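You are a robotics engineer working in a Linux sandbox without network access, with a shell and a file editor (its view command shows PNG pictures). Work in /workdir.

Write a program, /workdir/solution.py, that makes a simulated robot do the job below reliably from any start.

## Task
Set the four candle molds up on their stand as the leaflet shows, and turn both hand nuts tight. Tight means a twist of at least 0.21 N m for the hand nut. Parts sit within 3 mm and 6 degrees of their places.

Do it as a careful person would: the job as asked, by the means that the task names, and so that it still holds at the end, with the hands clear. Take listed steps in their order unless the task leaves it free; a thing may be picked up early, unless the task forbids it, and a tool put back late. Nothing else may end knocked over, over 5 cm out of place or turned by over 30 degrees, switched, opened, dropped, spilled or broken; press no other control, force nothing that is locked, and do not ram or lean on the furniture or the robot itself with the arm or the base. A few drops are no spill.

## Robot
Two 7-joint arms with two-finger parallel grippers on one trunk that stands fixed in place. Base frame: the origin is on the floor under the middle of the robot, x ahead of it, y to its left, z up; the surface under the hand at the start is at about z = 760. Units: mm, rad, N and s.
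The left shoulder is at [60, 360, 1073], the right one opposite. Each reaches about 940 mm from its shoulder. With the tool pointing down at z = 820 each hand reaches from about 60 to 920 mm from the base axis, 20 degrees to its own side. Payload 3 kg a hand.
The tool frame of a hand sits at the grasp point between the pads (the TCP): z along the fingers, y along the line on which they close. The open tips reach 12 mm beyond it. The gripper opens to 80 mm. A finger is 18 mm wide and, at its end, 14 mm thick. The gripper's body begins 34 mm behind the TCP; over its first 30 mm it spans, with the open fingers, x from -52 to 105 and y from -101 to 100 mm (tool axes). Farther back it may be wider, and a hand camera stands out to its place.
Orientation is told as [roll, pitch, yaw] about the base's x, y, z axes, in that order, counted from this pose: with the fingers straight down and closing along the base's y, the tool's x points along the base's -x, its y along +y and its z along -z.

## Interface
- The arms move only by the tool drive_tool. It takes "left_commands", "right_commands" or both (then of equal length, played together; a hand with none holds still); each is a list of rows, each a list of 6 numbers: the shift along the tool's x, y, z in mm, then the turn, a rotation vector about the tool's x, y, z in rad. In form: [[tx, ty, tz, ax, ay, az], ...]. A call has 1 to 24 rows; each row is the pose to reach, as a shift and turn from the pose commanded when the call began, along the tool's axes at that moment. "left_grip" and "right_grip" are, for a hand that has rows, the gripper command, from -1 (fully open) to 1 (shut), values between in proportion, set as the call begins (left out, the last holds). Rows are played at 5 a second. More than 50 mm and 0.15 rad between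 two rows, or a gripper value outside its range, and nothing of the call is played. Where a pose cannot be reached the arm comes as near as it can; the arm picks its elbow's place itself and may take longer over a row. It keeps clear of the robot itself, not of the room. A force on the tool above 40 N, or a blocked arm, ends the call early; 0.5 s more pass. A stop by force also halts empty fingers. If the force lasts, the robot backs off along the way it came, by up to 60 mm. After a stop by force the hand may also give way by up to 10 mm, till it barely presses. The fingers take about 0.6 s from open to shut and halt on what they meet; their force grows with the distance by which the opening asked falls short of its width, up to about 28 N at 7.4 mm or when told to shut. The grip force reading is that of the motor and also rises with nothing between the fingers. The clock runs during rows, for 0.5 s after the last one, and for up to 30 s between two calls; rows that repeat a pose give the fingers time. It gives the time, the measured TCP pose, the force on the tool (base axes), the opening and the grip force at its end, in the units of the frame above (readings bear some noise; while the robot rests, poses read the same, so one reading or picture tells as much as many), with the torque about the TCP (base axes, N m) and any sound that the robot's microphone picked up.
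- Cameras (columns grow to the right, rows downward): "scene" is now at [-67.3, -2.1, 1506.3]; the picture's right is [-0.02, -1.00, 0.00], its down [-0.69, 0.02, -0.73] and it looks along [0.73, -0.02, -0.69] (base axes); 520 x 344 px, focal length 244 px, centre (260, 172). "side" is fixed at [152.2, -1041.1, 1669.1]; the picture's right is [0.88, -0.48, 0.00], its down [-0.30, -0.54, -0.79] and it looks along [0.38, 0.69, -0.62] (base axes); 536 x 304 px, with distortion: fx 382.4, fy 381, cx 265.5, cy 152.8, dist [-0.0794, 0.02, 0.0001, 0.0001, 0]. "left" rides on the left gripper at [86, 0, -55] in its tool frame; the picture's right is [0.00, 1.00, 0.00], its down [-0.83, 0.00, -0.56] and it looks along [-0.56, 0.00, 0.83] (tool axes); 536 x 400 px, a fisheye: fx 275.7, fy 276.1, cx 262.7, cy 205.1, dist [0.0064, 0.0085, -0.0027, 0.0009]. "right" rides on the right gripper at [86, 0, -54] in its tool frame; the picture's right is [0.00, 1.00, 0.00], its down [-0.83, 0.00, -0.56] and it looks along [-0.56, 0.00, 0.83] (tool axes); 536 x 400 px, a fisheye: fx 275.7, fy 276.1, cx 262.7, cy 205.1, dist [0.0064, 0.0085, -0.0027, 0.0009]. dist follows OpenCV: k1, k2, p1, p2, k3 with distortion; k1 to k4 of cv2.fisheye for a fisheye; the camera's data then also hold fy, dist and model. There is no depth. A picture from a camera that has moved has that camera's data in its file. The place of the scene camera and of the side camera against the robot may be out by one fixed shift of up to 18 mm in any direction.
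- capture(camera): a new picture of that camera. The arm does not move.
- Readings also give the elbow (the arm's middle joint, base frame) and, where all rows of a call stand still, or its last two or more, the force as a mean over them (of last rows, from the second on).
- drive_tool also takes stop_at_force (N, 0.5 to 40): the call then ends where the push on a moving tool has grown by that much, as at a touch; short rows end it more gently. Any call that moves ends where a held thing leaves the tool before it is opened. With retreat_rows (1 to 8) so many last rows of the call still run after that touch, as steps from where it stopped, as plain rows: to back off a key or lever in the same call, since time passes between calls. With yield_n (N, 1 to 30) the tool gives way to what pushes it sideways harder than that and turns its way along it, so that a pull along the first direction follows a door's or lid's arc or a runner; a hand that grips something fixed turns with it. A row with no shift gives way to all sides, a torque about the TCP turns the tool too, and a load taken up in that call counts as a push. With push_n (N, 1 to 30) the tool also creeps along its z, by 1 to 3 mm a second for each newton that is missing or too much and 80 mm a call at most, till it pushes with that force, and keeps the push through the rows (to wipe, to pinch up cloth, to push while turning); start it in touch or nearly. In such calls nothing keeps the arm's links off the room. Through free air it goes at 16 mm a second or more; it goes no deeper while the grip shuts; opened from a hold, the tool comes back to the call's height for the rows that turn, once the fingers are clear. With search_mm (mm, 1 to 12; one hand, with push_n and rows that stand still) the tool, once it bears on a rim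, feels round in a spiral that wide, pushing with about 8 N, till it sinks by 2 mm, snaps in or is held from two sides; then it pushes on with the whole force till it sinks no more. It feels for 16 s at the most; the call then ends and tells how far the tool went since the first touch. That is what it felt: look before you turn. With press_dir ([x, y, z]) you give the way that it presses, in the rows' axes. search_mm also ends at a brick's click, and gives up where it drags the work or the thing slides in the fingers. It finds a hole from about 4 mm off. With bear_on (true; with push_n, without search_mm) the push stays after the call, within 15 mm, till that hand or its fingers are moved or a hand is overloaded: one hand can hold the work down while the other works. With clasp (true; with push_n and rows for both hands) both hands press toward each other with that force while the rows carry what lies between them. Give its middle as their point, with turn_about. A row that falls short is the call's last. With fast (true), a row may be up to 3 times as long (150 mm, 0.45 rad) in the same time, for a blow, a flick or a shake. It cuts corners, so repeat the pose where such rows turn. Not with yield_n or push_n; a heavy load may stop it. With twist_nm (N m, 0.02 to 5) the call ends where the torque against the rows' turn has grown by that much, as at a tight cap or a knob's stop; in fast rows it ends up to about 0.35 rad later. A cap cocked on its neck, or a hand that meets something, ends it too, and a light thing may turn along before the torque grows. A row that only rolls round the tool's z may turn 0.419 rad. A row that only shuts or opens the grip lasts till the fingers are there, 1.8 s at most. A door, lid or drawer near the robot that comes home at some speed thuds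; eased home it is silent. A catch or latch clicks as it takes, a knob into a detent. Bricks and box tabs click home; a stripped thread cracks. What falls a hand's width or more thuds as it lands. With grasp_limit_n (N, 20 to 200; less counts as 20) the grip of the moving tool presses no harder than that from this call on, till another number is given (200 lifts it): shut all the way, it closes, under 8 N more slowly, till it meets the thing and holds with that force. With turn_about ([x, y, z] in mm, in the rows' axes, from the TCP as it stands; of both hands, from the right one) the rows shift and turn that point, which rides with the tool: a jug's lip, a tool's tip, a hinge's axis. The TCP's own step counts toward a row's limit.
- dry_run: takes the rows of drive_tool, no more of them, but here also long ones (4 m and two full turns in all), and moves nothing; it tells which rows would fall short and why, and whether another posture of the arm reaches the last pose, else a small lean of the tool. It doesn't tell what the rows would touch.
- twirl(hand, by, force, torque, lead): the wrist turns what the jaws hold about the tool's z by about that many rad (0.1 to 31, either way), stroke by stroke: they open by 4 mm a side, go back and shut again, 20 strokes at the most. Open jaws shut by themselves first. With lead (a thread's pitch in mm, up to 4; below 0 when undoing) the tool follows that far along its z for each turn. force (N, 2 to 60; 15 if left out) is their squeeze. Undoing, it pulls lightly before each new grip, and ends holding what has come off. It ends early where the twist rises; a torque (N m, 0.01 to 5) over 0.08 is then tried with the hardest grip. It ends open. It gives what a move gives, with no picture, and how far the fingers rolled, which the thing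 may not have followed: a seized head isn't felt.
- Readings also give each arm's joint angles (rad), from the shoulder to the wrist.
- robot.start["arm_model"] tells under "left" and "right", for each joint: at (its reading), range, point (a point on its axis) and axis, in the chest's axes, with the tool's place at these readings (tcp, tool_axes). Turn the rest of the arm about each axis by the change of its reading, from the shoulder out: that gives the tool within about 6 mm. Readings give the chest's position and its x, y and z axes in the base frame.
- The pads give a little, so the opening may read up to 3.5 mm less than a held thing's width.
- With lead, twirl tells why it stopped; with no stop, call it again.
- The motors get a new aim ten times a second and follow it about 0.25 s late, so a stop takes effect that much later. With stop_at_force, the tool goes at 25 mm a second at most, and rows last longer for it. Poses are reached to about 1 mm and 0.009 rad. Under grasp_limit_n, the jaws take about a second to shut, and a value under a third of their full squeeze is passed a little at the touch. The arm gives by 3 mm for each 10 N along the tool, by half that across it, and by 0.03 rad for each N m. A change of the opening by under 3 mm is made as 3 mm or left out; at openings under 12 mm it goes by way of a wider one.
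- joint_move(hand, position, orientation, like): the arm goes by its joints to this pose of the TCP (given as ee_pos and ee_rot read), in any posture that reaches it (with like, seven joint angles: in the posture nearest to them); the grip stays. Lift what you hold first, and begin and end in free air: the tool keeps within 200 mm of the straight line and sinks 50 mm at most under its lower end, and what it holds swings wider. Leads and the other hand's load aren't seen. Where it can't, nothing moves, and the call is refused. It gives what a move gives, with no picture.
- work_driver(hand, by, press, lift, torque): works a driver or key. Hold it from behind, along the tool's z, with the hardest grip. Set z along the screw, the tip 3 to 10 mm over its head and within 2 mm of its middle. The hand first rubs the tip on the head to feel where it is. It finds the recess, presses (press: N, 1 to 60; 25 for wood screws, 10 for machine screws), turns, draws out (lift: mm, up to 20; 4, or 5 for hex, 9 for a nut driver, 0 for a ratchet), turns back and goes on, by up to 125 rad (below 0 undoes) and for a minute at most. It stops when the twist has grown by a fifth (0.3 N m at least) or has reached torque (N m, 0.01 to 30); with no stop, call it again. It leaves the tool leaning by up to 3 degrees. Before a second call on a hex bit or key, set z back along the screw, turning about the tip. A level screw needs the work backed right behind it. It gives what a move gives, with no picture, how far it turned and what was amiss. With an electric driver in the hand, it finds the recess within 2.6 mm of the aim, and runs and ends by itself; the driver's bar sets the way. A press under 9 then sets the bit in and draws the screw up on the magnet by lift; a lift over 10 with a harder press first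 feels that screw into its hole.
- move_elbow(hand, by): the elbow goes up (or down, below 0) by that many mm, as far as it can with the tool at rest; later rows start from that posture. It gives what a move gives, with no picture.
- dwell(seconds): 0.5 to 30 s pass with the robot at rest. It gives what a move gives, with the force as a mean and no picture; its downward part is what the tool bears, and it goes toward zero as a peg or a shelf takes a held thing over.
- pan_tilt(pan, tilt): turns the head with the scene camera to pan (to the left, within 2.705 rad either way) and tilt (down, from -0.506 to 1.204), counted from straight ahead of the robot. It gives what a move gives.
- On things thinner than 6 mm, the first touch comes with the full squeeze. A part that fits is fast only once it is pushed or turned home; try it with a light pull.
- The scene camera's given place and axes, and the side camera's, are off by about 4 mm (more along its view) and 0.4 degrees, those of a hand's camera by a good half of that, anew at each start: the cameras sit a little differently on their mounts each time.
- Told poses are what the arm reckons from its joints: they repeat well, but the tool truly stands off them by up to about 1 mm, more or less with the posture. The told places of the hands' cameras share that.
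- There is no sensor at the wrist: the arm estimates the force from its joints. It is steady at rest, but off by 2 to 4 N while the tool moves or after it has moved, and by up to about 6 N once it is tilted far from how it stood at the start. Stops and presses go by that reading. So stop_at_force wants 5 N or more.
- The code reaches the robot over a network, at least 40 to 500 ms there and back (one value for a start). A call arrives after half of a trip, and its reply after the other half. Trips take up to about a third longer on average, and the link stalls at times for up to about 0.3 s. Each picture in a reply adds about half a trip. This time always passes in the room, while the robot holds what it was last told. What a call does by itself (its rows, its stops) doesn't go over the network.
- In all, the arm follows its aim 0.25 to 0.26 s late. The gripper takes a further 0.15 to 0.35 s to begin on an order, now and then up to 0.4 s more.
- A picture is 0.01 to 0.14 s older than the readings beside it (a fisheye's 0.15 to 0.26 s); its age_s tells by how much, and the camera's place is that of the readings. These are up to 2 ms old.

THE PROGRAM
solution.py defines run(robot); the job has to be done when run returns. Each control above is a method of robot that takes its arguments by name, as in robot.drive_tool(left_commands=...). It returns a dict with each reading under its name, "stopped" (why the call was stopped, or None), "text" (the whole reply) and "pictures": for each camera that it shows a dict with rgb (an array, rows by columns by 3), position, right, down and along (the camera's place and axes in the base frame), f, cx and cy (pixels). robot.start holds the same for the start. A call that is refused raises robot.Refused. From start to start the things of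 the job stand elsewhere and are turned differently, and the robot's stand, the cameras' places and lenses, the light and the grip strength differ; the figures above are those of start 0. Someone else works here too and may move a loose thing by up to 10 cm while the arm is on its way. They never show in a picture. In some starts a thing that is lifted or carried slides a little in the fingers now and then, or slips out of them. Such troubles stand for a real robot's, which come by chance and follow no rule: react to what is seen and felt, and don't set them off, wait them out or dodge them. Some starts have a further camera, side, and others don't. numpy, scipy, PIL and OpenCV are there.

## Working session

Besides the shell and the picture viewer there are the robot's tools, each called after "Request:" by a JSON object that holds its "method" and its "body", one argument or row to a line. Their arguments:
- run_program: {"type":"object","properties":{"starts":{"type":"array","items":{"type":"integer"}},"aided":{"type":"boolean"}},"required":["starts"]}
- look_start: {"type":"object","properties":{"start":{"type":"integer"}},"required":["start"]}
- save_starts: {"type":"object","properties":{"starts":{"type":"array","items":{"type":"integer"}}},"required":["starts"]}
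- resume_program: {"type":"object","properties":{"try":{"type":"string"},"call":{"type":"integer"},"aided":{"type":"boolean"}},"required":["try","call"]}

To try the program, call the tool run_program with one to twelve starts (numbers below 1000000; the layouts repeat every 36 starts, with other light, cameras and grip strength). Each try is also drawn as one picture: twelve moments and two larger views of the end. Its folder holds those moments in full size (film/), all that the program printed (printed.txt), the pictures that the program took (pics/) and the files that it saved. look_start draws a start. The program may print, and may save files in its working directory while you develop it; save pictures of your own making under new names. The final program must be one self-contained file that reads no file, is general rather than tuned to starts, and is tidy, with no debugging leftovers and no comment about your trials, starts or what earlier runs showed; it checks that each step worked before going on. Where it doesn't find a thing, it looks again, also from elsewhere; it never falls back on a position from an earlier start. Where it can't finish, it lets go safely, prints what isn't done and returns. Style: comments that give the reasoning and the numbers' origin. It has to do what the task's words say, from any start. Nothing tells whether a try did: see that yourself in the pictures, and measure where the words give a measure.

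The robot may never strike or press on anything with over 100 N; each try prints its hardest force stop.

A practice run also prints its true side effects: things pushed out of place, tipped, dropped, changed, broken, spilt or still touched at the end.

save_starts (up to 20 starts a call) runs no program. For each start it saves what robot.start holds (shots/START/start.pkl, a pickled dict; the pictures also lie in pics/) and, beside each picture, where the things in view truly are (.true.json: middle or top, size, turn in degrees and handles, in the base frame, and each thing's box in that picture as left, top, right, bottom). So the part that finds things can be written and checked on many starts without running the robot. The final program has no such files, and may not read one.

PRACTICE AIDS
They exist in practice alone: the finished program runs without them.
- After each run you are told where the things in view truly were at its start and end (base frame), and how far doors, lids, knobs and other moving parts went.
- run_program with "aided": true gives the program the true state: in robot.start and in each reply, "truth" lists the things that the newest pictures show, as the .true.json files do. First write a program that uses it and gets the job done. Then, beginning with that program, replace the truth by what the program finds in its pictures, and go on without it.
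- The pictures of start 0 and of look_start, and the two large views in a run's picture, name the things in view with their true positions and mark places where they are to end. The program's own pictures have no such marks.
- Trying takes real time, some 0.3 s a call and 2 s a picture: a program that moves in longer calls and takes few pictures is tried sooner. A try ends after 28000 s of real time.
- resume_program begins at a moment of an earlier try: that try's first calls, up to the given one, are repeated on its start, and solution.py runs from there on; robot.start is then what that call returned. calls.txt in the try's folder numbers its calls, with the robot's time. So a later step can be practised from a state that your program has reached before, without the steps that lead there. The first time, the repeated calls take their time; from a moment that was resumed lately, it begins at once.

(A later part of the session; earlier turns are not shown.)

Request:
{"method": "run_program", "body": {
  "starts": [145,151,157,158,159,160,166,168,171,174,173,161],
  "aided": true
}}

```text
start 145: the program ran to its end; ended at 1491 s after 696 calls; force stops 0; side effects: none; picture: runs/022_start145/film.png
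truly, at the start (base frame, mm): mold plug middle [720.0, 55.0, 784.0], turned -90.0 degrees; wick pin middle [860.0, -373.0, 837.0], turned -90.0 degrees; mold tube middle [872.0, 183.0, 812.0], turned 129.0 degrees; mold plug middle [720.0, 130.0, 784.0], turned -90.0 degrees; wick pin middle [858.0, -428.0, 837.0], turned -90.0 degrees; mold tube middle [788.0, 45.0, 812.0], turned -11.0 degrees; mold plug middle [578.0, -40.0, 784.0], turned -146.0 degrees; wick pin middle [812.0, -373.0, 837.0], turned -90.0 degrees; mold tube middle [806.0, 119.0, 812.0], turned -64.0 degrees; mold plug middle [601.0, 63.0, 784.0], turned 160.0 degrees; wick pin middle [811.0, -428.0, 837.0], turned -90.0 degrees; mold tube middle [763.0, 197.0, 812.0], turned 36.0 degrees; clamp bar middle [670.0, -160.0, 789.0], turned -90.0 degrees; hand nut middle [649.0, -369.0, 780.0], turned -82.0 degrees; hand nut middle [712.0, -503.0, 780.0], turned -41.0 degrees; teal t-shirt middle [691.0, 489.0, 791.0], its own corners (two of the hem, then the upper outer ends) [[659.0, 478.0, 769.0], [685.0, 471.0, 761.0], [749.0, 403.0, 761.0], [664.0, 589.0, 762.0]], the middle of its top edge [735.0, 506.0, 762.0], 21% lying open
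truly, at the end (base frame, mm): mold plug middle [800.0, -255.0, 805.0], turned -130.0 degrees; wick pin middle [801.0, -65.0, 857.0], turned -89.0 degrees; mold tube middle [800.0, -63.0, 846.0], turned 179.0 degrees; mold plug middle [800.0, -63.0, 804.0], turned -71.0 degrees; wick pin middle [803.0, -128.0, 857.0], turned -100.0 degrees; mold tube middle [800.0, -255.0, 846.0], turned -61.0 degrees; mold plug middle [801.0, -128.0, 805.0], turned -165.0 degrees; wick pin middle [801.0, -192.0, 857.0], turned -72.0 degrees; mold tube middle [801.0, -128.0, 846.0], turned -84.0 degrees; mold plug middle [800.0, -193.0, 804.0], turned 143.0 degrees; wick pin middle [801.0, -258.0, 857.0], turned -59.0 degrees; mold tube middle [801.0, -192.0, 846.0], turned 6.0 degrees; clamp bar middle [800.0, -160.0, 891.0], turned -90.0 degrees; hand nut middle [800.0, -300.0, 912.0], turned -62.0 degrees; hand nut middle [714.0, -281.0, 780.0], turned 133.0 degrees; teal t-shirt middle [691.0, 489.0, 791.0], its own corners (two of the hem, then the upper outer ends) [[659.0, 478.0, 769.0], [685.0, 471.0, 761.0], [749.0, 403.0, 761.0], [664.0, 589.0, 762.0]], the middle of its top edge [735.0, 506.0, 762.0], 21% lying open
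Looking again: the plug is not seen in its place
Looking again: the tube is not in the fingers (opening 0.0)
Looking again: the nut is not in the fingers (opening 0.0)
Looking again: a nut is not where it was seen
Looking again: a nut is not where it was seen
Looking again: a nut is not where it was seen
Looking again: a nut is not where it was seen
Looking again: a nut is not where it was seen
Looking again: a nut is not where it was seen
Looking again: a nut is not where it was seen
Not done: 1 nut(s) not in place, the nuts not tight

start 151: the program ran to its end; ended at 1617 s after 658 calls; force stops 0; side effects: none; picture: runs/022_start151/film.png
truly, at the start (base frame, mm): mold plug middle [748.0, 58.0, 784.0], turned 93.0 degrees; wick pin middle [860.0, -373.0, 837.0], turned -90.0 degrees; mold tube middle [834.0, 65.0, 812.0], turned -19.0 degrees; mold plug middle [720.0, 130.0, 784.0], turned -90.0 degrees; wick pin middle [858.0, -428.0, 837.0], turned -90.0 degrees; mold tube middle [797.0, 126.0, 812.0], turned -71.0 degrees; mold plug middle [625.0, 164.0, 784.0], turned -4.0 degrees; wick pin middle [812.0, -373.0, 837.0], turned -90.0 degrees; mold tube middle [837.0, 192.0, 812.0], turned 95.0 degrees; mold plug middle [582.0, -63.0, 784.0], turned -131.0 degrees; wick pin middle [811.0, -428.0, 837.0], turned -90.0 degrees; mold tube middle [748.0, 191.0, 812.0], turned -33.0 degrees; clamp bar middle [670.0, -160.0, 789.0], turned -90.0 degrees; hand nut middle [643.0, -376.0, 780.0], turned -142.0 degrees; hand nut middle [712.0, -485.0, 780.0], turned -54.0 degrees; blue project board middle [740.0, -160.0, 780.0], turned -90.0 degrees
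truly, at the end (base frame, mm): mold plug middle [815.0, -56.0, 804.0], turned 124.0 degrees; wick pin middle [815.0, -58.0, 857.0], turned -103.0 degrees; mold tube middle [813.0, -184.0, 846.0], turned -120.0 degrees; mold plug middle [814.0, -120.0, 804.0], turned 172.0 degrees; wick pin middle [813.0, -122.0, 857.0], turned -98.0 degrees; mold tube middle [814.0, -119.0, 846.0], turned -82.0 degrees; mold plug middle [813.0, -248.0, 804.0], turned -166.0 degrees; wick pin middle [812.0, -186.0, 857.0], turned -70.0 degrees; mold tube middle [815.0, -56.0, 846.0], turned -154.0 degrees; mold plug middle [813.0, -184.0, 804.0], turned -137.0 degrees; wick pin middle [811.0, -249.0, 857.0], turned -66.0 degrees; mold tube middle [812.0, -248.0, 846.0], turned 31.0 degrees; clamp bar middle [813.0, -152.0, 891.0], turned -91.0 degrees; hand nut middle [811.0, -293.0, 904.0], turned 179.0 degrees; hand nut middle [814.0, -13.0, 904.0], turned 165.0 degrees; teal t-shirt middle [691.0, 489.0, 791.0], its own corners (two of the hem, then the upper outer ends) [[659.0, 478.0, 769.0], [685.0, 471.0, 761.0], [749.0, 403.0, 761.0], [664.0, 589.0, 762.0]], the middle of its top edge [735.0, 506.0, 762.0], 21% lying open
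Looking again: the tube is not in the fingers (opening 0.0)
Looking again: the left arm did not get to its goal: stopped in row 4 (left hand): the held thing left the tool; the commanded pose is now the measured one
Looking again: the nut is not in the fingers (opening 0.0)
Looking again: a nut is not where it was seen
Looking again: the stand is not where it was seen
Looking again: no hand reaches a nut on its stud
Looking again: no hand reaches a nut on its stud
Looking again: no hand reaches a nut on its stud
Looking again: no hand reaches a nut on its stud
Looking again: no hand reaches a nut on its stud
Not done: the nuts not tight

start 157: the program ran to its end; ended at 1327 s after 491 calls; force stops 0; side effects: none; picture: runs/022_start157/film.png
truly, at the start (base frame, mm): mold plug middle [726.0, 36.0, 784.0], turned 12.0 degrees; wick pin middle [860.0, -373.0, 837.0], turned -90.0 degrees; mold tube middle [865.0, 55.0, 812.0], turned -90.0 degrees; mold plug middle [751.0, 199.0, 784.0], turned -39.0 degrees; wick pin middle [858.0, -428.0, 837.0], turned -90.0 degrees; mold tube middle [814.0, 119.0, 812.0], turned -25.0 degrees; mold plug middle [609.0, 124.0, 784.0], turned -78.0 degrees; wick pin middle [812.0, -373.0, 837.0], turned -90.0 degrees; mold tube middle [795.0, 55.0, 812.0], turned -90.0 degrees; mold plug middle [603.0, -61.0, 784.0], turned -59.0 degrees; wick pin middle [811.0, -428.0, 837.0], turned -90.0 degrees; mold tube middle [727.0, 126.0, 812.0], turned -127.0 degrees; clamp bar middle [670.0, -160.0, 789.0], turned -90.0 degrees; hand nut middle [626.0, -390.0, 780.0], turned 45.0 degrees; hand nut middle [699.0, -490.0, 780.0], turned -126.0 degrees; teal t-shirt middle [691.0, 489.0, 791.0], its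 own corners (two of the hem, then the upper outer ends) [[659.0, 478.0, 769.0], [685.0, 472.0, 761.0], [749.0, 403.0, 761.0], [664.0, 589.0, 762.0]], the middle of its top edge [734.0, 506.0, 762.0], 21% lying open
truly, at the end (base frame, mm): mold plug middle [799.0, -128.0, 804.0], turned -75.0 degrees; wick pin middle [799.0, -66.0, 857.0], turned -89.0 degrees; mold tube middle [797.0, -64.0, 846.0], turned 11.0 degrees; mold plug middle [797.0, -64.0, 804.0], turned 91.0 degrees; wick pin middle [801.0, -129.0, 857.0], turned -110.0 degrees; mold tube middle [801.0, -256.0, 846.0], turned -174.0 degrees; mold plug middle [799.0, -192.0, 804.0], turned -68.0 degrees; wick pin middle [801.0, -191.0, 857.0], turned -64.0 degrees; mold tube middle [799.0, -128.0, 846.0], turned -165.0 degrees; mold plug middle [801.0, -256.0, 804.0], turned 2.0 degrees; wick pin middle [799.0, -255.0, 857.0], turned -58.0 degrees; mold tube middle [800.0, -192.0, 846.0], turned -126.0 degrees; clamp bar middle [799.0, -161.0, 891.0], turned -89.0 degrees; hand nut middle [801.0, -300.0, 904.0], turned 57.0 degrees; hand nut middle [796.0, -20.0, 904.0], turned -106.0 degrees; teal t-shirt middle [691.0, 489.0, 791.0], its own corners (two of the hem, then the upper outer ends) [[659.0, 478.0, 769.0], [685.0, 472.0, 761.0], [749.0, 403.0, 761.0], [664.0, 589.0, 762.0]], the middle of its top edge [734.0, 506.0, 762.0], 21% lying open
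Looking again: the tube is not in the fingers (opening 0.0)
Looking again: the nut is not in the fingers (opening 0.0)
Done.

start 158: the program ran to its end; ended at 1232 s after 467 calls; force stops 0; side effects: none; picture: runs/022_start158/film.png
truly, at the start (base frame, mm): mold plug middle [728.0, 126.0, 784.0], turned -113.0 degrees; wick pin middle [860.0, -373.0, 837.0], turned -90.0 degrees; mold tube middle [840.0, 57.0, 812.0], turned 78.0 degrees; mold plug middle [691.0, 198.0, 784.0], turned 177.0 degrees; wick pin middle [858.0, -428.0, 837.0], turned -90.0 degrees; mold tube middle [774.0, 199.0, 812.0], turned -7.0 degrees; mold plug middle [577.0, 45.0, 784.0], turned 45.0 degrees; wick pin middle [812.0, -373.0, 837.0], turned -90.0 degrees; mold tube middle [878.0, 122.0, 812.0], turned -179.0 degrees; mold plug middle [617.0, 150.0, 784.0], turned -146.0 degrees; wick pin middle [811.0, -428.0, 837.0], turned -90.0 degrees; mold tube middle [880.0, 193.0, 812.0], turned -94.0 degrees; clamp bar middle [670.0, -160.0, 789.0], turned -90.0 degrees; hand nut middle [584.0, -193.0, 780.0], turned -161.0 degrees; hand nut middle [683.0, -514.0, 780.0], turned -141.0 degrees; blue project board middle [740.0, -160.0, 780.0], turned -90.0 degrees
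truly, at the end (base frame, mm): mold plug middle [796.0, -256.0, 804.0], turned 167.0 degrees; wick pin middle [795.0, -65.0, 857.0], turned -99.0 degrees; mold tube middle [796.0, -64.0, 846.0], turned -57.0 degrees; mold plug middle [796.0, -63.0, 805.0], turned 167.0 degrees; wick pin middle [794.0, -129.0, 857.0], turned -103.0 degrees; mold tube middle [796.0, -192.0, 846.0], turned -36.0 degrees; mold plug middle [797.0, -129.0, 804.0], turned 25.0 degrees; wick pin middle [793.0, -193.0, 857.0], turned -74.0 degrees; mold tube middle [796.0, -256.0, 846.0], turned -118.0 degrees; mold plug middle [796.0, -193.0, 804.0], turned -176.0 degrees; wick pin middle [794.0, -255.0, 857.0], turned -42.0 degrees; mold tube middle [797.0, -129.0, 846.0], turned -35.0 degrees; clamp bar middle [796.0, -160.0, 891.0], turned -89.0 degrees; hand nut middle [797.0, -300.0, 904.0], turned 35.0 degrees; hand nut middle [795.0, -20.0, 905.0], turned 81.0 degrees; teal t-shirt middle [691.0, 489.0, 791.0], its own corners (two of the hem, then the upper outer ends) [[659.0, 478.0, 769.0], [685.0, 471.0, 761.0], [749.0, 403.0, 761.0], [664.0, 589.0, 762.0]], the middle of its top edge [735.0, 506.0, 762.0], 21% lying open
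Looking again: the tube is not in the fingers (opening 0.0)
Looking again: the nut is not in the fingers (opening 0.0)
Done.

start 159: the program ran to its end; ended at 1288 s after 485 calls; force stops 0; side effects: none; picture: runs/022_start159/film.png
truly, at the start (base frame, mm): mold plug middle [720.0, 55.0, 784.0], turned -90.0 degrees; wick pin middle [860.0, -373.0, 837.0], turned -90.0 degrees; mold tube middle [853.0, 45.0, 812.0], turned 8.0 degrees; mold plug middle [829.0, 201.0, 784.0], turned -83.0 degrees; wick pin middle [858.0, -428.0, 837.0], turned -90.0 degrees; mold tube middle [865.0, 130.0, 812.0], turned -90.0 degrees; mold plug middle [638.0, 124.0, 784.0], turned -119.0 degrees; wick pin middle [812.0, -373.0, 837.0], turned -90.0 degrees; mold tube middle [730.0, 146.0, 812.0], turned -110.0 degrees; mold plug middle [578.0, 179.0, 784.0], turned 91.0 degrees; wick pin middle [811.0, -428.0, 837.0], turned -90.0 degrees; mold tube middle [796.0, 103.0, 812.0], turned -12.0 degrees; clamp bar middle [670.0, -160.0, 789.0], turned -90.0 degrees; hand nut middle [597.0, -317.0, 780.0], turned -38.0 degrees; hand nut middle [697.0, -486.0, 780.0], turned -5.0 degrees; blue project board middle [740.0, -160.0, 780.0], turned -90.0 degrees
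truly, at the end (base frame, mm): mold plug middle [799.0, -127.0, 804.0], turned -109.0 degrees; wick pin middle [799.0, -67.0, 857.0], turned -93.0 degrees; mold tube middle [799.0, -64.0, 846.0], turned 117.0 degrees; mold plug middle [799.0, -65.0, 804.0], turned 5.0 degrees; wick pin middle [802.0, -128.0, 857.0], turned -103.0 degrees; mold tube middle [800.0, -192.0, 846.0], turned 9.0 degrees; mold plug middle [800.0, -192.0, 804.0], turned -109.0 degrees; wick pin middle [800.0, -189.0, 857.0], turned -68.0 degrees; mold tube middle [799.0, -128.0, 846.0], turned -161.0 degrees; mold plug middle [800.0, -256.0, 804.0], turned -107.0 degrees; wick pin middle [799.0, -254.0, 857.0], turned -58.0 degrees; mold tube middle [800.0, -256.0, 846.0], turned 35.0 degrees; clamp bar middle [799.0, -161.0, 891.0], turned -90.0 degrees; hand nut middle [798.0, -20.0, 904.0], turned 152.0 degrees; hand nut middle [799.0, -300.0, 904.0], turned 10.0 degrees; teal t-shirt middle [691.0, 489.0, 791.0], its own corners (two of the hem, then the upper outer ends) [[659.0, 478.0, 769.0], [685.0, 471.0, 761.0], [749.0, 403.0, 761.0], [664.0, 589.0, 762.0]], the middle of its top edge [735.0, 506.0, 762.0], 21% lying open
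Looking again: the tube is not in the fingers (opening 0.0)
Looking again: the nut is not in the fingers (opening 0.0)
Done.

start 160: the program ran to its end; ended at 1343 s after 479 calls; force stops 0; side effects: none; picture: runs/022_start160/film.png
truly, at the start (base frame, mm): mold plug middle [862.0, 197.0, 784.0], turned 167.0 degrees; wick pin middle [860.0, -373.0, 837.0], turned -90.0 degrees; mold tube middle [865.0, 55.0, 812.0], turned -90.0 degrees; mold plug middle [709.0, 172.0, 784.0], turned 93.0 degrees; wick pin middle [858.0, -428.0, 837.0], turned -90.0 degrees; mold tube middle [862.0, 110.0, 812.0], turned 106.0 degrees; mold plug middle [593.0, -66.0, 784.0], turned 40.0 degrees; wick pin middle [812.0, -373.0, 837.0], turned -90.0 degrees; mold tube middle [795.0, 82.0, 812.0], turned -91.0 degrees; mold plug middle [616.0, 110.0, 784.0], turned -22.0 degrees; wick pin middle [811.0, -428.0, 837.0], turned -90.0 degrees; mold tube middle [736.0, 88.0, 812.0], turned 167.0 degrees; clamp bar middle [670.0, -160.0, 789.0], turned -90.0 degrees; hand nut middle [734.0, -410.0, 780.0], turned -56.0 degrees; hand nut middle [658.0, -511.0, 780.0], turned -139.0 degrees; teal t-shirt middle [691.0, 489.0, 791.0], its own corners (two of the hem, then the upper outer ends) [[659.0, 478.0, 769.0], [685.0, 471.0, 761.0], [749.0, 403.0, 761.0], [664.0, 589.0, 762.0]], the middle of its top edge [735.0, 506.0, 762.0], 21% lying open
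truly, at the end (base frame, mm): mold plug middle [798.0, -64.0, 804.0], turned -125.0 degrees; wick pin middle [797.0, -66.0, 857.0], turned -112.0 degrees; mold tube middle [798.0, -64.0, 846.0], turned 30.0 degrees; mold plug middle [798.0, -127.0, 804.0], turned 83.0 degrees; wick pin middle [798.0, -125.0, 857.0], turned -89.0 degrees; mold tube middle [798.0, -191.0, 846.0], turned -123.0 degrees; mold plug middle [798.0, -256.0, 804.0], turned 78.0 degrees; wick pin middle [798.0, -189.0, 857.0], turned -72.0 degrees; mold tube middle [798.0, -127.0, 846.0], turned -141.0 degrees; mold plug middle [798.0, -191.0, 804.0], turned -81.0 degrees; wick pin middle [797.0, -254.0, 857.0], turned -57.0 degrees; mold tube middle [797.0, -256.0, 846.0], turned -83.0 degrees; clamp bar middle [796.0, -161.0, 891.0], turned -90.0 degrees; hand nut middle [797.0, -300.0, 904.0], turned -65.0 degrees; hand nut middle [798.0, -20.0, 904.0], turned -55.0 degrees; teal t-shirt middle [691.0, 489.0, 791.0], its own corners (two of the hem, then the upper outer ends) [[659.0, 478.0, 769.0], [685.0, 471.0, 761.0], [749.0, 403.0, 761.0], [664.0, 589.0, 762.0]], the middle of its top edge [735.0, 506.0, 762.0], 21% lying open
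truly, parts that move: top right desk drawer slides from 0 (shut) to 297 (open) mm: 0 at the start, 0 to 0 on the way, 0 at the end
Looking again: the tube is not in the fingers (opening 0.0)
Looking again: the nut is not in the fingers (opening 0.0)
Done.

start 166: the program ran to its end; ended at 1579 s after 538 calls; force stops 0; side effects: none; picture: runs/022_start166/film.png
truly, at the start (base frame, mm): mold plug middle [753.0, 41.0, 784.0], turned 94.0 degrees; wick pin middle [860.0, -373.0, 837.0], turned -90.0 degrees; mold tube middle [747.0, 192.0, 812.0], turned 127.0 degrees; mold plug middle [719.0, 113.0, 784.0], turned 0.0 degrees; wick pin middle [858.0, -428.0, 837.0], turned -90.0 degrees; mold tube middle [818.0, 136.0, 812.0], turned -2.0 degrees; mold plug middle [595.0, 67.0, 784.0], turned -72.0 degrees; wick pin middle [812.0, -373.0, 837.0], turned -90.0 degrees; mold tube middle [846.0, 201.0, 812.0], turned 26.0 degrees; mold plug middle [601.0, -111.0, 784.0], turned -71.0 degrees; wick pin middle [811.0, -428.0, 837.0], turned -90.0 degrees; mold tube middle [860.0, 66.0, 812.0], turned 99.0 degrees; clamp bar middle [670.0, -160.0, 789.0], turned -90.0 degrees; hand nut middle [583.0, -329.0, 780.0], turned 140.0 degrees; hand nut middle [643.0, -517.0, 780.0], turned -109.0 degrees; teal t-shirt middle [691.0, 489.0, 791.0], its own corners (two of the hem, then the upper outer ends) [[659.0, 478.0, 769.0], [685.0, 471.0, 761.0], [749.0, 403.0, 761.0], [664.0, 589.0, 762.0]], the middle of its top edge [735.0, 506.0, 762.0], 21% lying open
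truly, at the end (base frame, mm): mold plug middle [801.0, -62.0, 804.0], turned 122.0 degrees; wick pin middle [802.0, -64.0, 857.0], turned -95.0 degrees; mold tube middle [796.0, -190.0, 846.0], turned 104.0 degrees; mold plug middle [793.0, -254.0, 804.0], turned -76.0 degrees; wick pin middle [797.0, -128.0, 857.0], turned -101.0 degrees; mold tube middle [801.0, -62.0, 846.0], turned 79.0 degrees; mold plug middle [796.0, -191.0, 804.0], turned -96.0 degrees; wick pin middle [795.0, -188.0, 857.0], turned -72.0 degrees; mold tube middle [799.0, -126.0, 846.0], turned -37.0 degrees; mold plug middle [799.0, -126.0, 804.0], turned -22.0 degrees; wick pin middle [792.0, -252.0, 857.0], turned -65.0 degrees; mold tube middle [792.0, -254.0, 846.0], turned 143.0 degrees; clamp bar middle [796.0, -159.0, 891.0], turned -93.0 degrees; hand nut middle [790.0, -298.0, 904.0], turned 143.0 degrees; hand nut middle [803.0, -19.0, 904.0], turned -92.0 degrees; teal t-shirt middle [691.0, 489.0, 791.0], its own corners (two of the hem, then the upper outer ends) [[659.0, 478.0, 769.0], [685.0, 471.0, 761.0], [749.0, 403.0, 761.0], [664.0, 589.0, 762.0]], the middle of its top edge [735.0, 506.0, 762.0], 21% lying open
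truly, parts that move: top right desk drawer slides from 0 (shut) to 297 (open) mm: 0 at the start, 0 to 0 on the way, 0 at the end
Looking again: the tube is not in the fingers (opening 0.0)
Looking again: a tube is not where it was seen
Looking again: the nut is not in the fingers (opening 0.0)
Done.

start 168: the program ran to its end; ended at 1359 s after 505 calls; force stops 0; side effects: none; picture: runs/022_start168/film.png
truly, at the start (base frame, mm): mold plug middle [720.0, 55.0, 784.0], turned -90.0 degrees; wick pin middle [860.0, -373.0, 837.0], turned -90.0 degrees; mold tube middle [867.0, 126.0, 812.0], turned -74.0 degrees; mold plug middle [717.0, 200.0, 784.0], turned -105.0 degrees; wick pin middle [858.0, -428.0, 837.0], turned -90.0 degrees; mold tube middle [785.0, 195.0, 812.0], turned -92.0 degrees; mold plug middle [576.0, -1.0, 784.0], turned -157.0 degrees; wick pin middle [812.0, -373.0, 837.0], turned -90.0 degrees; mold tube middle [793.0, 43.0, 812.0], turned -18.0 degrees; mold plug middle [646.0, 43.0, 784.0], turned -131.0 degrees; wick pin middle [811.0, -428.0, 837.0], turned -90.0 degrees; mold tube middle [878.0, 48.0, 812.0], turned -82.0 degrees; clamp bar middle [670.0, -160.0, 789.0], turned -90.0 degrees; hand nut middle [633.0, -425.0, 780.0], turned 71.0 degrees; hand nut middle [626.0, -507.0, 780.0], turned -157.0 degrees; blue project board middle [740.0, -160.0, 780.0], turned -90.0 degrees
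truly, at the end (base frame, mm): mold plug middle [797.0, -127.0, 804.0], turned -109.0 degrees; wick pin middle [798.0, -65.0, 857.0], turned -91.0 degrees; mold tube middle [799.0, -255.0, 846.0], turned 157.0 degrees; mold plug middle [797.0, -63.0, 804.0], turned -67.0 degrees; wick pin middle [798.0, -129.0, 857.0], turned -98.0 degrees; mold tube middle [798.0, -192.0, 846.0], turned -124.0 degrees; mold plug middle [798.0, -255.0, 804.0], turned -98.0 degrees; wick pin middle [798.0, -190.0, 857.0], turned -70.0 degrees; mold tube middle [797.0, -126.0, 846.0], turned 3.0 degrees; mold plug middle [798.0, -192.0, 804.0], turned -140.0 degrees; wick pin middle [798.0, -253.0, 857.0], turned -57.0 degrees; mold tube middle [798.0, -63.0, 846.0], turned 48.0 degrees; clamp bar middle [796.0, -159.0, 891.0], turned -90.0 degrees; hand nut middle [797.0, -299.0, 904.0], turned 57.0 degrees; hand nut middle [796.0, -19.0, 904.0], turned 63.0 degrees; teal t-shirt middle [691.0, 489.0, 791.0], its own corners (two of the hem, then the upper outer ends) [[659.0, 478.0, 769.0], [685.0, 471.0, 761.0], [749.0, 403.0, 761.0], [664.0, 589.0, 762.0]], the middle of its top edge [735.0, 506.0, 762.0], 21% lying open
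truly, parts that move: top right desk drawer slides from 0 (shut) to 297 (open) mm: 0 at the start, 0 to 0 on the way, 0 at the end
Looking again: a plug is not where it was seen
Looking again: the tube is not in the fingers (opening 0.0)
Looking again: the nut is not in the fingers (opening 0.0)
Done.

start 171: the program ran to its end; ended at 1650 s after 578 calls; force stops 0; side effects: none; picture: runs/022_start171/film.png
truly, at the start (base frame, mm): mold plug middle [725.0, 73.0, 784.0], turned 179.0 degrees; wick pin middle [860.0, -373.0, 837.0], turned -90.0 degrees; mold tube middle [814.0, 111.0, 812.0], turned -171.0 degrees; mold plug middle [877.0, 204.0, 784.0], turned -69.0 degrees; wick pin middle [858.0, -428.0, 837.0], turned -90.0 degrees; mold tube middle [852.0, 46.0, 812.0], turned 147.0 degrees; mold plug middle [576.0, 54.0, 784.0], turned 88.0 degrees; wick pin middle [812.0, -373.0, 837.0], turned -90.0 degrees; mold tube middle [795.0, 55.0, 812.0], turned -90.0 degrees; mold plug middle [626.0, 176.0, 784.0], turned -2.0 degrees; wick pin middle [811.0, -428.0, 837.0], turned -90.0 degrees; mold tube middle [772.0, 186.0, 812.0], turned 92.0 degrees; clamp bar middle [670.0, -160.0, 789.0], turned -90.0 degrees; hand nut middle [646.0, -360.0, 780.0], turned -167.0 degrees; hand nut middle [667.0, -514.0, 780.0], turned 22.0 degrees; blue project board middle [740.0, -160.0, 780.0], turned -90.0 degrees
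truly, at the end (base frame, mm): mold plug middle [796.0, -256.0, 804.0], turned 100.0 degrees; wick pin middle [793.0, -65.0, 857.0], turned -91.0 degrees; mold tube middle [796.0, -129.0, 846.0], turned -80.0 degrees; mold plug middle [796.0, -65.0, 804.0], turned -8.0 degrees; wick pin middle [797.0, -126.0, 857.0], turned -100.0 degrees; mold tube middle [796.0, -192.0, 846.0], turned -152.0 degrees; mold plug middle [796.0, -192.0, 804.0], turned 69.0 degrees; wick pin middle [798.0, -193.0, 857.0], turned -81.0 degrees; mold tube middle [796.0, -257.0, 846.0], turned 20.0 degrees; mold plug middle [796.0, -128.0, 804.0], turned -75.0 degrees; wick pin middle [796.0, -254.0, 857.0], turned -62.0 degrees; mold tube middle [796.0, -64.0, 846.0], turned 12.0 degrees; clamp bar middle [796.0, -161.0, 891.0], turned -89.0 degrees; hand nut middle [797.0, -300.0, 904.0], turned -165.0 degrees; hand nut middle [794.0, -20.0, 904.0], turned -164.0 degrees; teal t-shirt middle [691.0, 489.0, 791.0], its own corners (two of the hem, then the upper outer ends) [[659.0, 478.0, 769.0], [685.0, 471.0, 761.0], [749.0, 403.0, 761.0], [664.0, 589.0, 762.0]], the middle of its top edge [735.0, 506.0, 762.0], 21% lying open
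truly, parts that move: top right desk drawer slides from 0 (shut) to 297 (open) mm: 0 at the start, 0 to 0 on the way, 0 at the end
Looking again: the plug is not in the fingers (opening 0.0)
Looking again: the tube is not in the fingers (opening 0.0)
Looking again: a tube is not where it was seen
Looking again: the nut is not in the fingers (opening 0.0)
Done.

start 174: the program ran to its end; ended at 1337 s after 479 calls; force stops 0; side effects: none; picture: runs/022_start174/film.png
truly, at the start (base frame, mm): mold plug middle [740.0, 91.0, 784.0], turned 101.0 degrees; wick pin middle [860.0, -373.0, 837.0], turned -90.0 degrees; mold tube middle [850.0, 72.0, 812.0], turned 123.0 degrees; mold plug middle [734.0, 156.0, 784.0], turned 97.0 degrees; wick pin middle [858.0, -428.0, 837.0], turned -90.0 degrees; mold tube middle [865.0, 130.0, 812.0], turned -90.0 degrees; mold plug middle [599.0, 203.0, 784.0], turned -43.0 degrees; wick pin middle [812.0, -373.0, 837.0], turned -90.0 degrees; mold tube middle [812.0, 130.0, 812.0], turned 177.0 degrees; mold plug middle [663.0, 165.0, 784.0], turned 173.0 degrees; wick pin middle [811.0, -428.0, 837.0], turned -90.0 degrees; mold tube middle [832.0, 182.0, 812.0], turned 11.0 degrees; clamp bar middle [670.0, -160.0, 789.0], turned -90.0 degrees; hand nut middle [667.0, -386.0, 780.0], turned -90.0 degrees; hand nut middle [706.0, -511.0, 780.0], turned 42.0 degrees; blue project board middle [740.0, -160.0, 780.0], turned -90.0 degrees
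truly, at the end (base frame, mm): mold plug middle [799.0, -192.0, 804.0], turned 2.0 degrees; wick pin middle [796.0, -66.0, 857.0], turned -88.0 degrees; mold tube middle [797.0, -64.0, 846.0], turned 164.0 degrees; mold plug middle [797.0, -64.0, 804.0], turned 98.0 degrees; wick pin middle [797.0, -130.0, 857.0], turned -92.0 degrees; mold tube middle [799.0, -255.0, 846.0], turned -69.0 degrees; mold plug middle [798.0, -128.0, 804.0], turned 136.0 degrees; wick pin middle [799.0, -194.0, 857.0], turned -70.0 degrees; mold tube middle [799.0, -191.0, 846.0], turned 147.0 degrees; mold plug middle [799.0, -255.0, 804.0], turned 15.0 degrees; wick pin middle [800.0, -253.0, 857.0], turned -64.0 degrees; mold tube middle [798.0, -128.0, 846.0], turned 92.0 degrees; clamp bar middle [797.0, -160.0, 891.0], turned -90.0 degrees; hand nut middle [796.0, -20.0, 904.0], turned 14.0 degrees; hand nut middle [799.0, -300.0, 904.0], turned 62.0 degrees; teal t-shirt middle [691.0, 489.0, 791.0], its own corners (two of the hem, then the upper outer ends) [[659.0, 478.0, 769.0], [685.0, 471.0, 761.0], [749.0, 403.0, 761.0], [664.0, 589.0, 762.0]], the middle of its top edge [735.0, 506.0, 762.0], 21% lying open
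Looking again: the tube is not in the fingers (opening 0.0)
Looking again: the nut is not in the fingers (opening 0.0)
Done.

start 173: the program ran to its end; ended at 1349 s after 522 calls; force stops 0; side effects: none; picture: runs/022_start173/film.png
truly, at the start (base frame, mm): mold plug middle [743.0, 213.0, 781.0], turned 10.0 degrees; wick pin middle [860.0, -373.0, 837.0], turned -90.0 degrees; mold tube middle [865.0, 55.0, 812.0], turned -90.0 degrees; mold plug middle [720.0, 130.0, 784.0], turned -90.0 degrees; wick pin middle [858.0, -428.0, 837.0], turned -90.0 degrees; mold tube middle [839.0, 185.0, 812.0], turned -72.0 degrees; mold plug middle [578.0, 85.0, 784.0], turned -172.0 degrees; wick pin middle [812.0, -373.0, 837.0], turned -90.0 degrees; mold tube middle [782.0, 41.0, 812.0], turned -177.0 degrees; mold plug middle [642.0, 189.0, 784.0], turned 161.0 degrees; wick pin middle [811.0, -428.0, 837.0], turned -90.0 degrees; mold tube middle [795.0, 130.0, 812.0], turned -90.0 degrees; clamp bar middle [670.0, -160.0, 789.0], turned -90.0 degrees; hand nut middle [708.0, -399.0, 780.0], turned 125.0 degrees; hand nut middle [666.0, -502.0, 780.0], turned -33.0 degrees; teal t-shirt middle [691.0, 489.0, 791.0], its own corners (two of the hem, then the upper outer ends) [[659.0, 478.0, 769.0], [685.0, 471.0, 761.0], [749.0, 403.0, 761.0], [664.0, 589.0, 762.0]], the middle of its top edge [735.0, 506.0, 762.0], 21% lying open
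truly, at the end (base frame, mm): mold plug middle [798.0, -64.0, 804.0], turned -61.0 degrees; wick pin middle [800.0, -65.0, 857.0], turned -83.0 degrees; mold tube middle [798.0, -64.0, 846.0], turned 11.0 degrees; mold plug middle [798.0, -256.0, 804.0], turned -130.0 degrees; wick pin middle [800.0, -126.0, 857.0], turned -102.0 degrees; mold tube middle [799.0, -129.0, 846.0], turned -17.0 degrees; mold plug middle [799.0, -192.0, 804.0], turned 157.0 degrees; wick pin middle [799.0, -190.0, 857.0], turned -71.0 degrees; mold tube middle [798.0, -257.0, 846.0], turned -76.0 degrees; mold plug middle [799.0, -129.0, 804.0], turned 51.0 degrees; wick pin middle [798.0, -254.0, 857.0], turned -58.0 degrees; mold tube middle [800.0, -192.0, 846.0], turned -120.0 degrees; clamp bar middle [797.0, -160.0, 891.0], turned -90.0 degrees; hand nut middle [799.0, -301.0, 904.0], turned 47.0 degrees; hand nut middle [798.0, -21.0, 905.0], turned -132.0 degrees; teal t-shirt middle [691.0, 489.0, 791.0], its own corners (two of the hem, then the upper outer ends) [[659.0, 478.0, 769.0], [685.0, 471.0, 761.0], [749.0, 403.0, 761.0], [664.0, 589.0, 762.0]], the middle of its top edge [735.0, 506.0, 762.0], 21% lying open
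truly, parts that move: top right desk drawer slides from 0 (shut) to 297 (open) mm: 0 at the start, 0 to 0 on the way, 0 at the end
Looking again: the tube is not in the fingers (opening 0.0)
Looking again: the left arm did not get to its goal: stopped in row 4 (left hand): the held thing left the tool; the commanded pose is now the measured one
Looking again: the nut is not in the fingers (opening 0.0)
Done.

start 161: the program ran to its end; ended at 1876 s after 602 calls; force stops 0; side effects: none; picture: runs/022_start161/film.png
truly, at the start (base frame, mm): mold plug middle [774.0, 164.0, 784.0], turned -64.0 degrees; wick pin middle [860.0, -273.0, 837.0], turned -90.0 degrees; mold tube middle [865.0, 155.0, 812.0], turned -90.0 degrees; mold plug middle [704.0, 223.0, 784.0], turned 98.0 degrees; wick pin middle [858.0, -328.0, 837.0], turned -90.0 degrees; mold tube middle [869.0, 217.0, 812.0], turned 48.0 degrees; mold plug middle [847.0, 316.0, 780.0], turned 137.0 degrees; wick pin middle [812.0, -273.0, 837.0], turned -90.0 degrees; mold tube middle [775.0, 297.0, 812.0], turned 54.0 degrees; mold plug middle [661.0, 160.0, 784.0], turned -61.0 degrees; wick pin middle [811.0, -328.0, 837.0], turned -90.0 degrees; mold tube middle [694.0, 290.0, 812.0], turned 66.0 degrees; clamp bar middle [670.0, -60.0, 789.0], turned -90.0 degrees; hand nut middle [610.0, -110.0, 780.0], turned -103.0 degrees; hand nut middle [685.0, -435.0, 774.0], turned 60.0 degrees; teal t-shirt middle [691.0, 589.0, 791.0], its own corners (two of the hem, then the upper outer ends) [[659.0, 578.0, 769.0], [685.0, 571.0, 761.0], [749.0, 503.0, 761.0], [664.0, 689.0, 762.0]], the middle of its top edge [735.0, 606.0, 762.0], 21% lying open
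truly, at the end (base frame, mm): mold plug middle [800.0, -28.0, 804.0], turned -56.0 degrees; wick pin middle [800.0, 33.0, 857.0], turned -41.0 degrees; mold tube middle [800.0, 35.0, 846.0], turned 161.0 degrees; mold plug middle [799.0, 35.0, 804.0], turned 37.0 degrees; wick pin middle [799.0, -94.0, 857.0], turned -86.0 degrees; mold tube middle [799.0, -155.0, 846.0], turned 23.0 degrees; mold plug middle [798.0, -92.0, 804.0], turned 32.0 degrees; wick pin middle [798.0, -153.0, 857.0], turned -71.0 degrees; mold tube middle [799.0, -92.0, 846.0], turned -47.0 degrees; mold plug middle [799.0, -155.0, 804.0], turned -131.0 degrees; wick pin middle [800.0, -30.0, 857.0], turned -18.0 degrees; mold tube middle [801.0, -28.0, 846.0], turned 54.0 degrees; clamp bar middle [798.0, -59.0, 891.0], turned -90.0 degrees; hand nut middle [800.0, 80.0, 905.0], turned -83.0 degrees; hand nut middle [798.0, -200.0, 904.0], turned 156.0 degrees; teal t-shirt middle [691.0, 589.0, 791.0], its own corners (two of the hem, then the upper outer ends) [[659.0, 578.0, 769.0], [685.0, 571.0, 761.0], [749.0, 503.0, 761.0], [664.0, 689.0, 762.0]], the middle of its top edge [735.0, 606.0, 762.0], 21% lying open
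truly, parts that move: top right desk drawer slides from 0 (shut) to 297 (open) mm: 0 at the start, 0 to 0 on the way, 0 at the end
Looking again: the tube is not in the fingers (opening 0.0)
Looking again: a tube is not where it was seen
Looking again: a nut is not where it was seen
Looking again: the nut is not in the fingers (opening 0.0)
Done.
```

```bash
cd /workdir && grep -n "FORCED DROP nut" runs/022_start145/log.txt && awk '/FORCED DROP nut/{f=1} f' runs/022_start145/log.txt | cut -c1-220 | head -50
```

```text
226:[388 701s] FORCED DROP nut [ 745.5 -316.7  956.6]
[388 701s] FORCED DROP nut [ 745.5 -316.7  956.6]
[389 703s]   SOUND heard: thud
[390 705s] PRINT Looking again: the nut is not in the fingers (opening 0.0)
[417 749s]    placed nut 140.0 False [ 0.2 -0.1 -1.6] 0.27/226 
[426 797s]  inspect nut [ 713.7 -280.6  781.9] 179 False 0.86/324
[426 797s] SURVEY board [ 739.4 -160.2  760.2] block [ 834.  -402.5  773.7] nut(713,-281,781|179) missing {}
[426 797s] MOVE nut right [ 713.7 -281.   781.7] -> [618.2  13.8 793.3] cost 202.1 yaw -115->40 lean 120
[429 809s]    follow nut [ 713.7 -281.4  789.5] 0.82/96 err [-0.2 -0.4  1. ] tilt 179.0/180
[431 811s]    follow nut [ 713.4 -281.9  788.9] 0.57/92 err [-0.4 -0.9  0.4] tilt 178.6/180
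[432 814s]    feel 10 False off [-0.4  0.1  0.3] gap 41.8 
[433 814s]   FAIL follow a nut is not where it was seen {'stand': '0.92/288', 'plug': '0.93/15', 'tube': '0.92/113', 'pin': '0.43/184', 'bar': '0.87/172', 'nut': '0.35/96', 'block': '1.00/281', 'board': '0.91/872'}
[433 814s] PRINT Looking again: a nut is not where it was seen
[460 859s]    placed nut 140.0 False [ 0.2 -0.1 -2.6] 0.32/220 
[469 908s]  inspect nut [ 713.5 -280.9  781.6] 178 False 0.87/324
[469 908s] SURVEY board [ 739.4 -160.2  760.2] block [ 834.  -402.5  773.7] nut(713,-280,781|179) missing {}
[469 908s] MOVE nut right [ 713.8 -280.9  782. ] -> [618.2  13.8 793.3] cost 197.1 yaw -115->40 lean 120
[472 920s]    follow nut [ 713.6 -281.4  789.8] 0.85/96 err [-0.3 -0.5  1.3] tilt 178.9/180
[474 922s]    follow nut [ 713.5 -281.8  788.8] 0.50/92 err [-0.3 -0.8  0.3] tilt 179.1/180
[475 925s]    feel 10 False off [-0.5 -0.5 -0.1] gap 41.8 
[476 925s]   FAIL follow a nut is not where it was seen {'stand': '0.91/288', 'plug': '0.93/15', 'tube': '0.92/113', 'pin': '0.44/199', 'bar': '0.87/172', 'nut': '0.36/96', 'block': '1.00/281', 'board': '0.91/872'}
[476 925s] PRINT Looking again: a nut is not where it was seen
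[503 971s]    placed nut 140.0 False [ 0.2 -0.1 -3.5] 0.27/228 
[512 1017s]  inspect nut [ 713.7 -280.8  781.9] 178 False 0.88/324
[512 1017s] SURVEY board [ 739.4 -160.2  760.2] block [ 834.  -402.5  773.7] nut(713,-280,782|179) missing {}
[512 1017s] MOVE nut right [ 713.8 -281.   782.1] -> [617.7  13.8 793.4] cost 214.3 yaw -159->30 lean 128
[515 1029s]    follow nut [ 713.4 -280.9  789.9] 0.87/92 err [-0.5  0.   1.4] tilt 179.0/180
[517 1032s]    follow nut [ 713.  -281.5  790.2] 0.58/92 err [-0.7 -0.3  1.7] tilt 177.9/180
[518 1035s]    feel 10 False off [-0.1 -0.3  0.3] gap 41.8 
[519 1035s]   FAIL follow a nut is not where it was seen {'stand': '0.93/286', 'plug': '0.93/15', 'tube': '0.92/113', 'pin': '0.43/196', 'bar': '0.87/172', 'nut': '0.30/92', 'block': '1.00/281', 'board': '0.91/872'}
[519 1035s] PRINT Looking again: a nut is not where it was seen
[547 1082s]    placed nut 140.0 False [ 0.1 -0.1 -2.5] 0.25/226 
[556 1129s]  inspect nut [ 713.7 -280.8  781.8] 179 False 0.90/324
[556 1129s] SURVEY board [ 739.4 -160.2  760.2] block [ 834.  -402.5  773.7] nut(713,-280,782|178) missing {}
[556 1129s] MOVE nut right [ 713.9 -281.   782.1] -> [618.2  13.8 793.3] cost 200.4 yaw -115->40 lean 120
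[559 1140s]    follow nut [ 713.4 -281.6  789.8] 0.90/96 err [-0.4 -0.6  1.3] tilt 178.6/180
[561 1142s]    follow nut [ 713.5 -281.9  789. ] 0.59/92 err [-0.4 -0.8  0.6] tilt 179.0/180
[562 1146s]    feel 10 False off [-0.1 -0.2  0.5] gap 41.8 
[563 1146s]   FAIL follow a nut is not where it was seen {'stand': '0.89/285', 'plug': '0.93/15', 'tube': '0.92/113', 'pin': '0.44/198', 'bar': '0.87/172', 'nut': '0.34/96', 'block': '1.00/281', 'board': '0.91/872'}
[563 1146s] PRINT Looking again: a nut is not where it was seen
[590 1191s]    placed nut 140.0 False [ 0.2 -0.2 -3. ] 0.27/223 
[599 1240s]  inspect nut [ 713.6 -280.8  781.8] 179 False 0.91/324
[599 1240s] SURVEY board [ 739.4 -160.2  760.2] block [ 834.  -402.5  773.7] nut(713,-280,782|178) missing {}
[599 1240s] MOVE nut right [ 713.8 -280.9  782.1] -> [617.7  13.8 793.4] cost 216.5 yaw -160->30 lean 128
[602 1253s]    follow nut [ 713.3 -281.3  789.8] 0.86/96 err [-0.5 -0.3  1.3] tilt 178.4/180
[604 1255s]    follow nut [ 713.  -281.7  789.8] 0.60/92 err [-0.7 -0.6  1.3] tilt 177.9/180
[605 1258s]    feel 10 False off [ 0.2  0.2 -0.6] gap 41.8 
[606 1258s]   FAIL follow a nut is not where it was seen {'stand': '0.90/287', 'plug': '0.93/15', 'tube': '0.92/113', 'pin': '0.42/191', 'bar': '0.87/172', 'nut': '0.29/92', 'block': '1.00/281', 'board': '0.91/872'}
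[606 1258s] PRINT Looking again: a nut is not where it was seen
[634 1305s]    placed nut 140.0 False [ 0.2 -0.1 -3.2] 0.28/226 
[643 1355s]  inspect nut [ 713.8 -280.7  782.2] 179 False 0.88/324
```

```bash
cd /workdir && awk '/FORCED DROP nut/{f=1} f' runs/022_start151/log.txt | cut -c1-260 | head -90
```

```text
[383 773s] FORCED DROP nut [ 644.9 -376.   854.5]
[385 777s] PRINT Looking again: the nut is not in the fingers (opening 0.0)
[412 824s]    placed nut 140.0 False [ 0.1  0.  -8. ] 0.16/217 
[412 824s]    placed nut -140.0 False [-0.2  0.1 -4.4] 0.26/252 
[412 824s] SURVEY board [ 740.9 -160.4  760.1] block [ 835.8 -402.7  773. ] nut(712,-485,780|0) nut(647,-376,781|0) missing {}
[412 824s] MOVE nut right [ 647.7 -376.2  781.5] -> -140.0 cost 2.5 yaw 61->50 lean -0
[416 837s]    follow nut [ 648.2 -376.2  772.7] 1.00/80 err [ 1.2 -0.2  1.2] tilt 0.0/0
[418 840s]    follow nut [ 648.4 -376.1  772.4] 1.00/80 err [ 1.4 -0.1  0.9] tilt 0.0/0
[419 843s]    feel 10 False off [ 0.2 -0.5  0.2] gap 41.6 
[420 843s]    follow nut [ 648.2 -376.2  772.8] 1.00/80 err [ 1.2 -0.2  1.3] tilt 0.0/0
[424 850s]    load [-0.2 -0.1 18.2] 0.16/58 [ 799.8 -300.9  938.7] err [1.7 0.1 1.2] tilt 0.3/0
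[424 850s]    stand [ 801.  -160.3  773. ] 0.05 0.91/159
[426 853s]    stand [ 801.1 -160.4  773. ] 0.04 0.93/177
[427 855s]    feel 6 True off [-0.  -0.2  4.2] gap 29.0 stopped in row 6 (right hand): the force on the tool changed
[430 858s]    stand [ 800.9 -160.5  773.1] -0.08 0.87/175
[430 858s]    placed nut -140.0 True [ 0.3  0.1 -0. ] 0.66/80 err [ 1.1 -0.4  0.6] tilt 0.0/0
[430 858s] MOVE nut right [ 712.9 -485.4  780.4] -> 140.0 cost 1.0 yaw 60->-140 lean -6
[433 862s]    follow nut [ 713.5 -484.9  771.8] 1.00/80 err [1.5 0.1 0.3] tilt 0.0/0
[435 865s]   FAIL follow a nut is not where it was seen {'stand': '0.87/175', 'plug': '0.75/16', 'tube': '0.91/112', 'pin': '0.45/194', 'bar': '0.87/167', 'nut': '0.03/80', 'block': '1.00/282', 'board': '0.92/842'}
[435 865s] PRINT Looking again: a nut is not where it was seen
[462 913s]    placed nut 140.0 False [ 0.   0.  -3.3] 0.20/209 
[462 913s] SURVEY board [ 740.9 -160.4  760.1] block [ 835.8 -402.7  773. ] nut(740,-439,781|0) missing {}
[462 913s] MOVE nut right [ 740.5 -439.7  781.1] -> 140.0 cost 3.2 yaw 6->-140 lean -6
[466 925s]    follow nut [ 740.6 -440.2  772.5] 1.00/80 err [ 0.6 -0.2  1. ] tilt 0.0/0
[468 928s]    follow nut [ 741.  -440.4  773. ] 1.00/80 err [ 1.  -0.4  1.5] tilt 0.0/0
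[469 931s]    feel 10 False off [ 0.4  0.2 -0.2] gap 42.0 
[470 931s]    follow nut [ 741.1 -440.4  773.1] 0.97/80 err [ 1.1 -0.4  1.6] tilt 0.0/0
[475 944s]    load [-1.5 -0.1 18.8] 0.15/60 [799.7 -19.6 937.7] err [-0.3 -1.6  1.2] tilt 0.1/0
[475 944s]    stand [ 800.2 -160.9  773.1] 0.01 0.88/163
[477 946s]    stand [ 800.3 -160.7  772.9] 0.03 0.79/174
[478 948s]    feel 6 True off [ 0.4 -0.6 10.2] gap 29.0 stopped in row 5 (right hand): the force on the tool changed
[479 950s]    feel 12 True off [-0.2 -0.5  6.3] gap 29.0 stopped in row 5 (right hand): the force on the tool changed
[482 953s]    stand [ 800.2 -160.4  772.7] -0.04 0.88/169
[482 953s]    placed nut 140.0 True [ 0.1 -0.7  0.7] 0.94/80 err [ 0.5 -1.1  1. ] tilt 0.0/0
[482 953s] MOVE turn 140.0 False
[485 956s]    stand [ 800.2 -160.4  772.6] -0.10 0.82/172
[485 956s]    placed nut 140.0 True [ 0.2 -0.6  0.9] 0.93/80 err [ 0.6 -0.9  1. ] tilt 0.0/0
[486 959s]    feel 10 False off [-0.3  0.4  0.2] gap 42.0 
[487 1028s]   stop twirl None ['fingers rolled: 20.769', 'strokes: 7'] [799.2, -19.2, 920.2] [-0.15, -0.17, -0.14]
[488 1092s]   stop twirl None ['fingers rolled: 15.882', 'strokes: 6'] [796.7, -20.2, 917.3] [-0.12, -0.04, -0.04]
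[493 1106s]    stand [ 798.3 -159.7  772.5] 0.87 0.84/140
[493 1106s]    placed nut 140.0 True [ 0.2 -0.4 -6.3] 0.51/80 err [ 0.4 -0.1  0.7] tilt 0.0/0
[493 1106s] MOVE turn -140.0 True
[497 1115s]    stand [ 799.1 -159.3  772.5] 0.75 0.91/160
[497 1115s]    placed nut -140.0 True [0.1 0.1 0.3] 0.69/80 err [1.  0.8 0.4] tilt 0.0/0
[498 1118s]    feel 10 False off [-0.  -0.1 -0.2] gap 41.5 
[499 1184s]   stop twirl None ['fingers rolled: 18.5', 'strokes: 7'] [800.5, -299.4, 917.5] [-0.12, 0.1, -0.03]
[500 1249s]   stop twirl None ['fingers rolled: 15.708', 'strokes: 6'] [800.4, -299.0, 914.2] [-0.18, 0.13, -0.16]
[501 1287s]   stop twirl the twist at the wrist rose to the torque asked for ['fingers rolled: 3.875', 'strokes: 4'] [800.0, -298.9, 913.7] [-0.14, -0.06, -0.1]
[505 1292s]    stand [ 799.  -159.8  772.6] 0.64 0.88/175
[505 1292s]    placed nut -140.0 True [ 0.1 -0.1 -7.1] 0.93/80 err [1.7 0.  1. ] tilt 0.0/0
[505 1292s] MOVE turn 140.0 True
[509 1301s]    stand [ 798.1 -160.2  772.5] 0.74 0.84/151
[509 1301s]    placed nut 140.0 True [ 0.3 -0.4 -6. ] 0.79/80 err [ 0.6 -0.6  0.9] tilt 0.0/0
[510 1304s]    feel 10 False off [-0.2  0.3 -0.1] gap 42.2 
[511 1340s]   stop twirl the grip shut on nothing ['fingers rolled: 5.149', 'strokes: 3'] [790.8, -22.6, 919.2] [0.04, 0.14, 0.0]
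[516 1352s]   FAIL follow_stand the stand is not where it was seen {'stand': '0.28/191', 'plug': '0.75/16', 'tube': '0.91/112', 'pin': '0.49/195', 'bar': '0.87/167', 'nut': '0.79/80', 'block': '1.00/282', 'board': '0.92/842'}
[516 1352s] PRINT Looking again: the stand is not where it was seen
[544 1405s]    placed nut 140.0 True [ 0.4 -0.5 -7.6] 0.69/240 err [0.5 0.  1. ] tilt 0.0/0
[544 1405s] SURVEY board [ 740.9 -160.4  760.1] block [ 835.8 -402.7  773. ]  missing {}
[544 1405s] MOVE turn 140.0 True
[544 1405s] PRINT Looking again: no hand reaches a nut on its stud
[572 1456s] SURVEY board [ 740.9 -160.4  760.1] block [ 835.8 -402.7  773. ]  missing {}
[572 1456s] MOVE turn 140.0 True
[572 1456s] PRINT Looking again: no hand reaches a nut on its stud
[600 1508s] SURVEY board [ 740.9 -160.4  760.1] block [ 835.8 -402.7  773. ]  missing {}
[600 1508s] MOVE turn 140.0 True
[600 1508s] PRINT Looking again: no hand reaches a nut on its stud
[628 1559s] SURVEY board [ 740.9 -160.4  760.1] block [ 835.8 -402.7  773. ]  missing {}
[628 1559s] MOVE turn 140.0 True
[628 1559s] PRINT Looking again: no hand reaches a nut on its stud
[656 1611s] SURVEY board [ 740.9 -160.4  760.1] block [ 835.8 -402.7  773. ]  missing {}
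[656 1611s] MOVE turn 140.0 True
[656 1611s] PRINT Looking again: no hand reaches a nut on its stud
[658 1617s] PRINT Not done: the nuts not tight
[658 1617s] END cpu 154 elbow 363.2 [('bar', 0.0), ('nut', -140.0), ('nut', 140.0), ('pin', -96.0), ('pin', -32.0), ('pin', 32.0), ('pin', 96.0), ('plug', -96.0), ('plug', -32.0), ('plug', 32.0), ('plug', 96.0), ('tube', -96.0), ('tube', -32.0), ('tube', 32.0)
```

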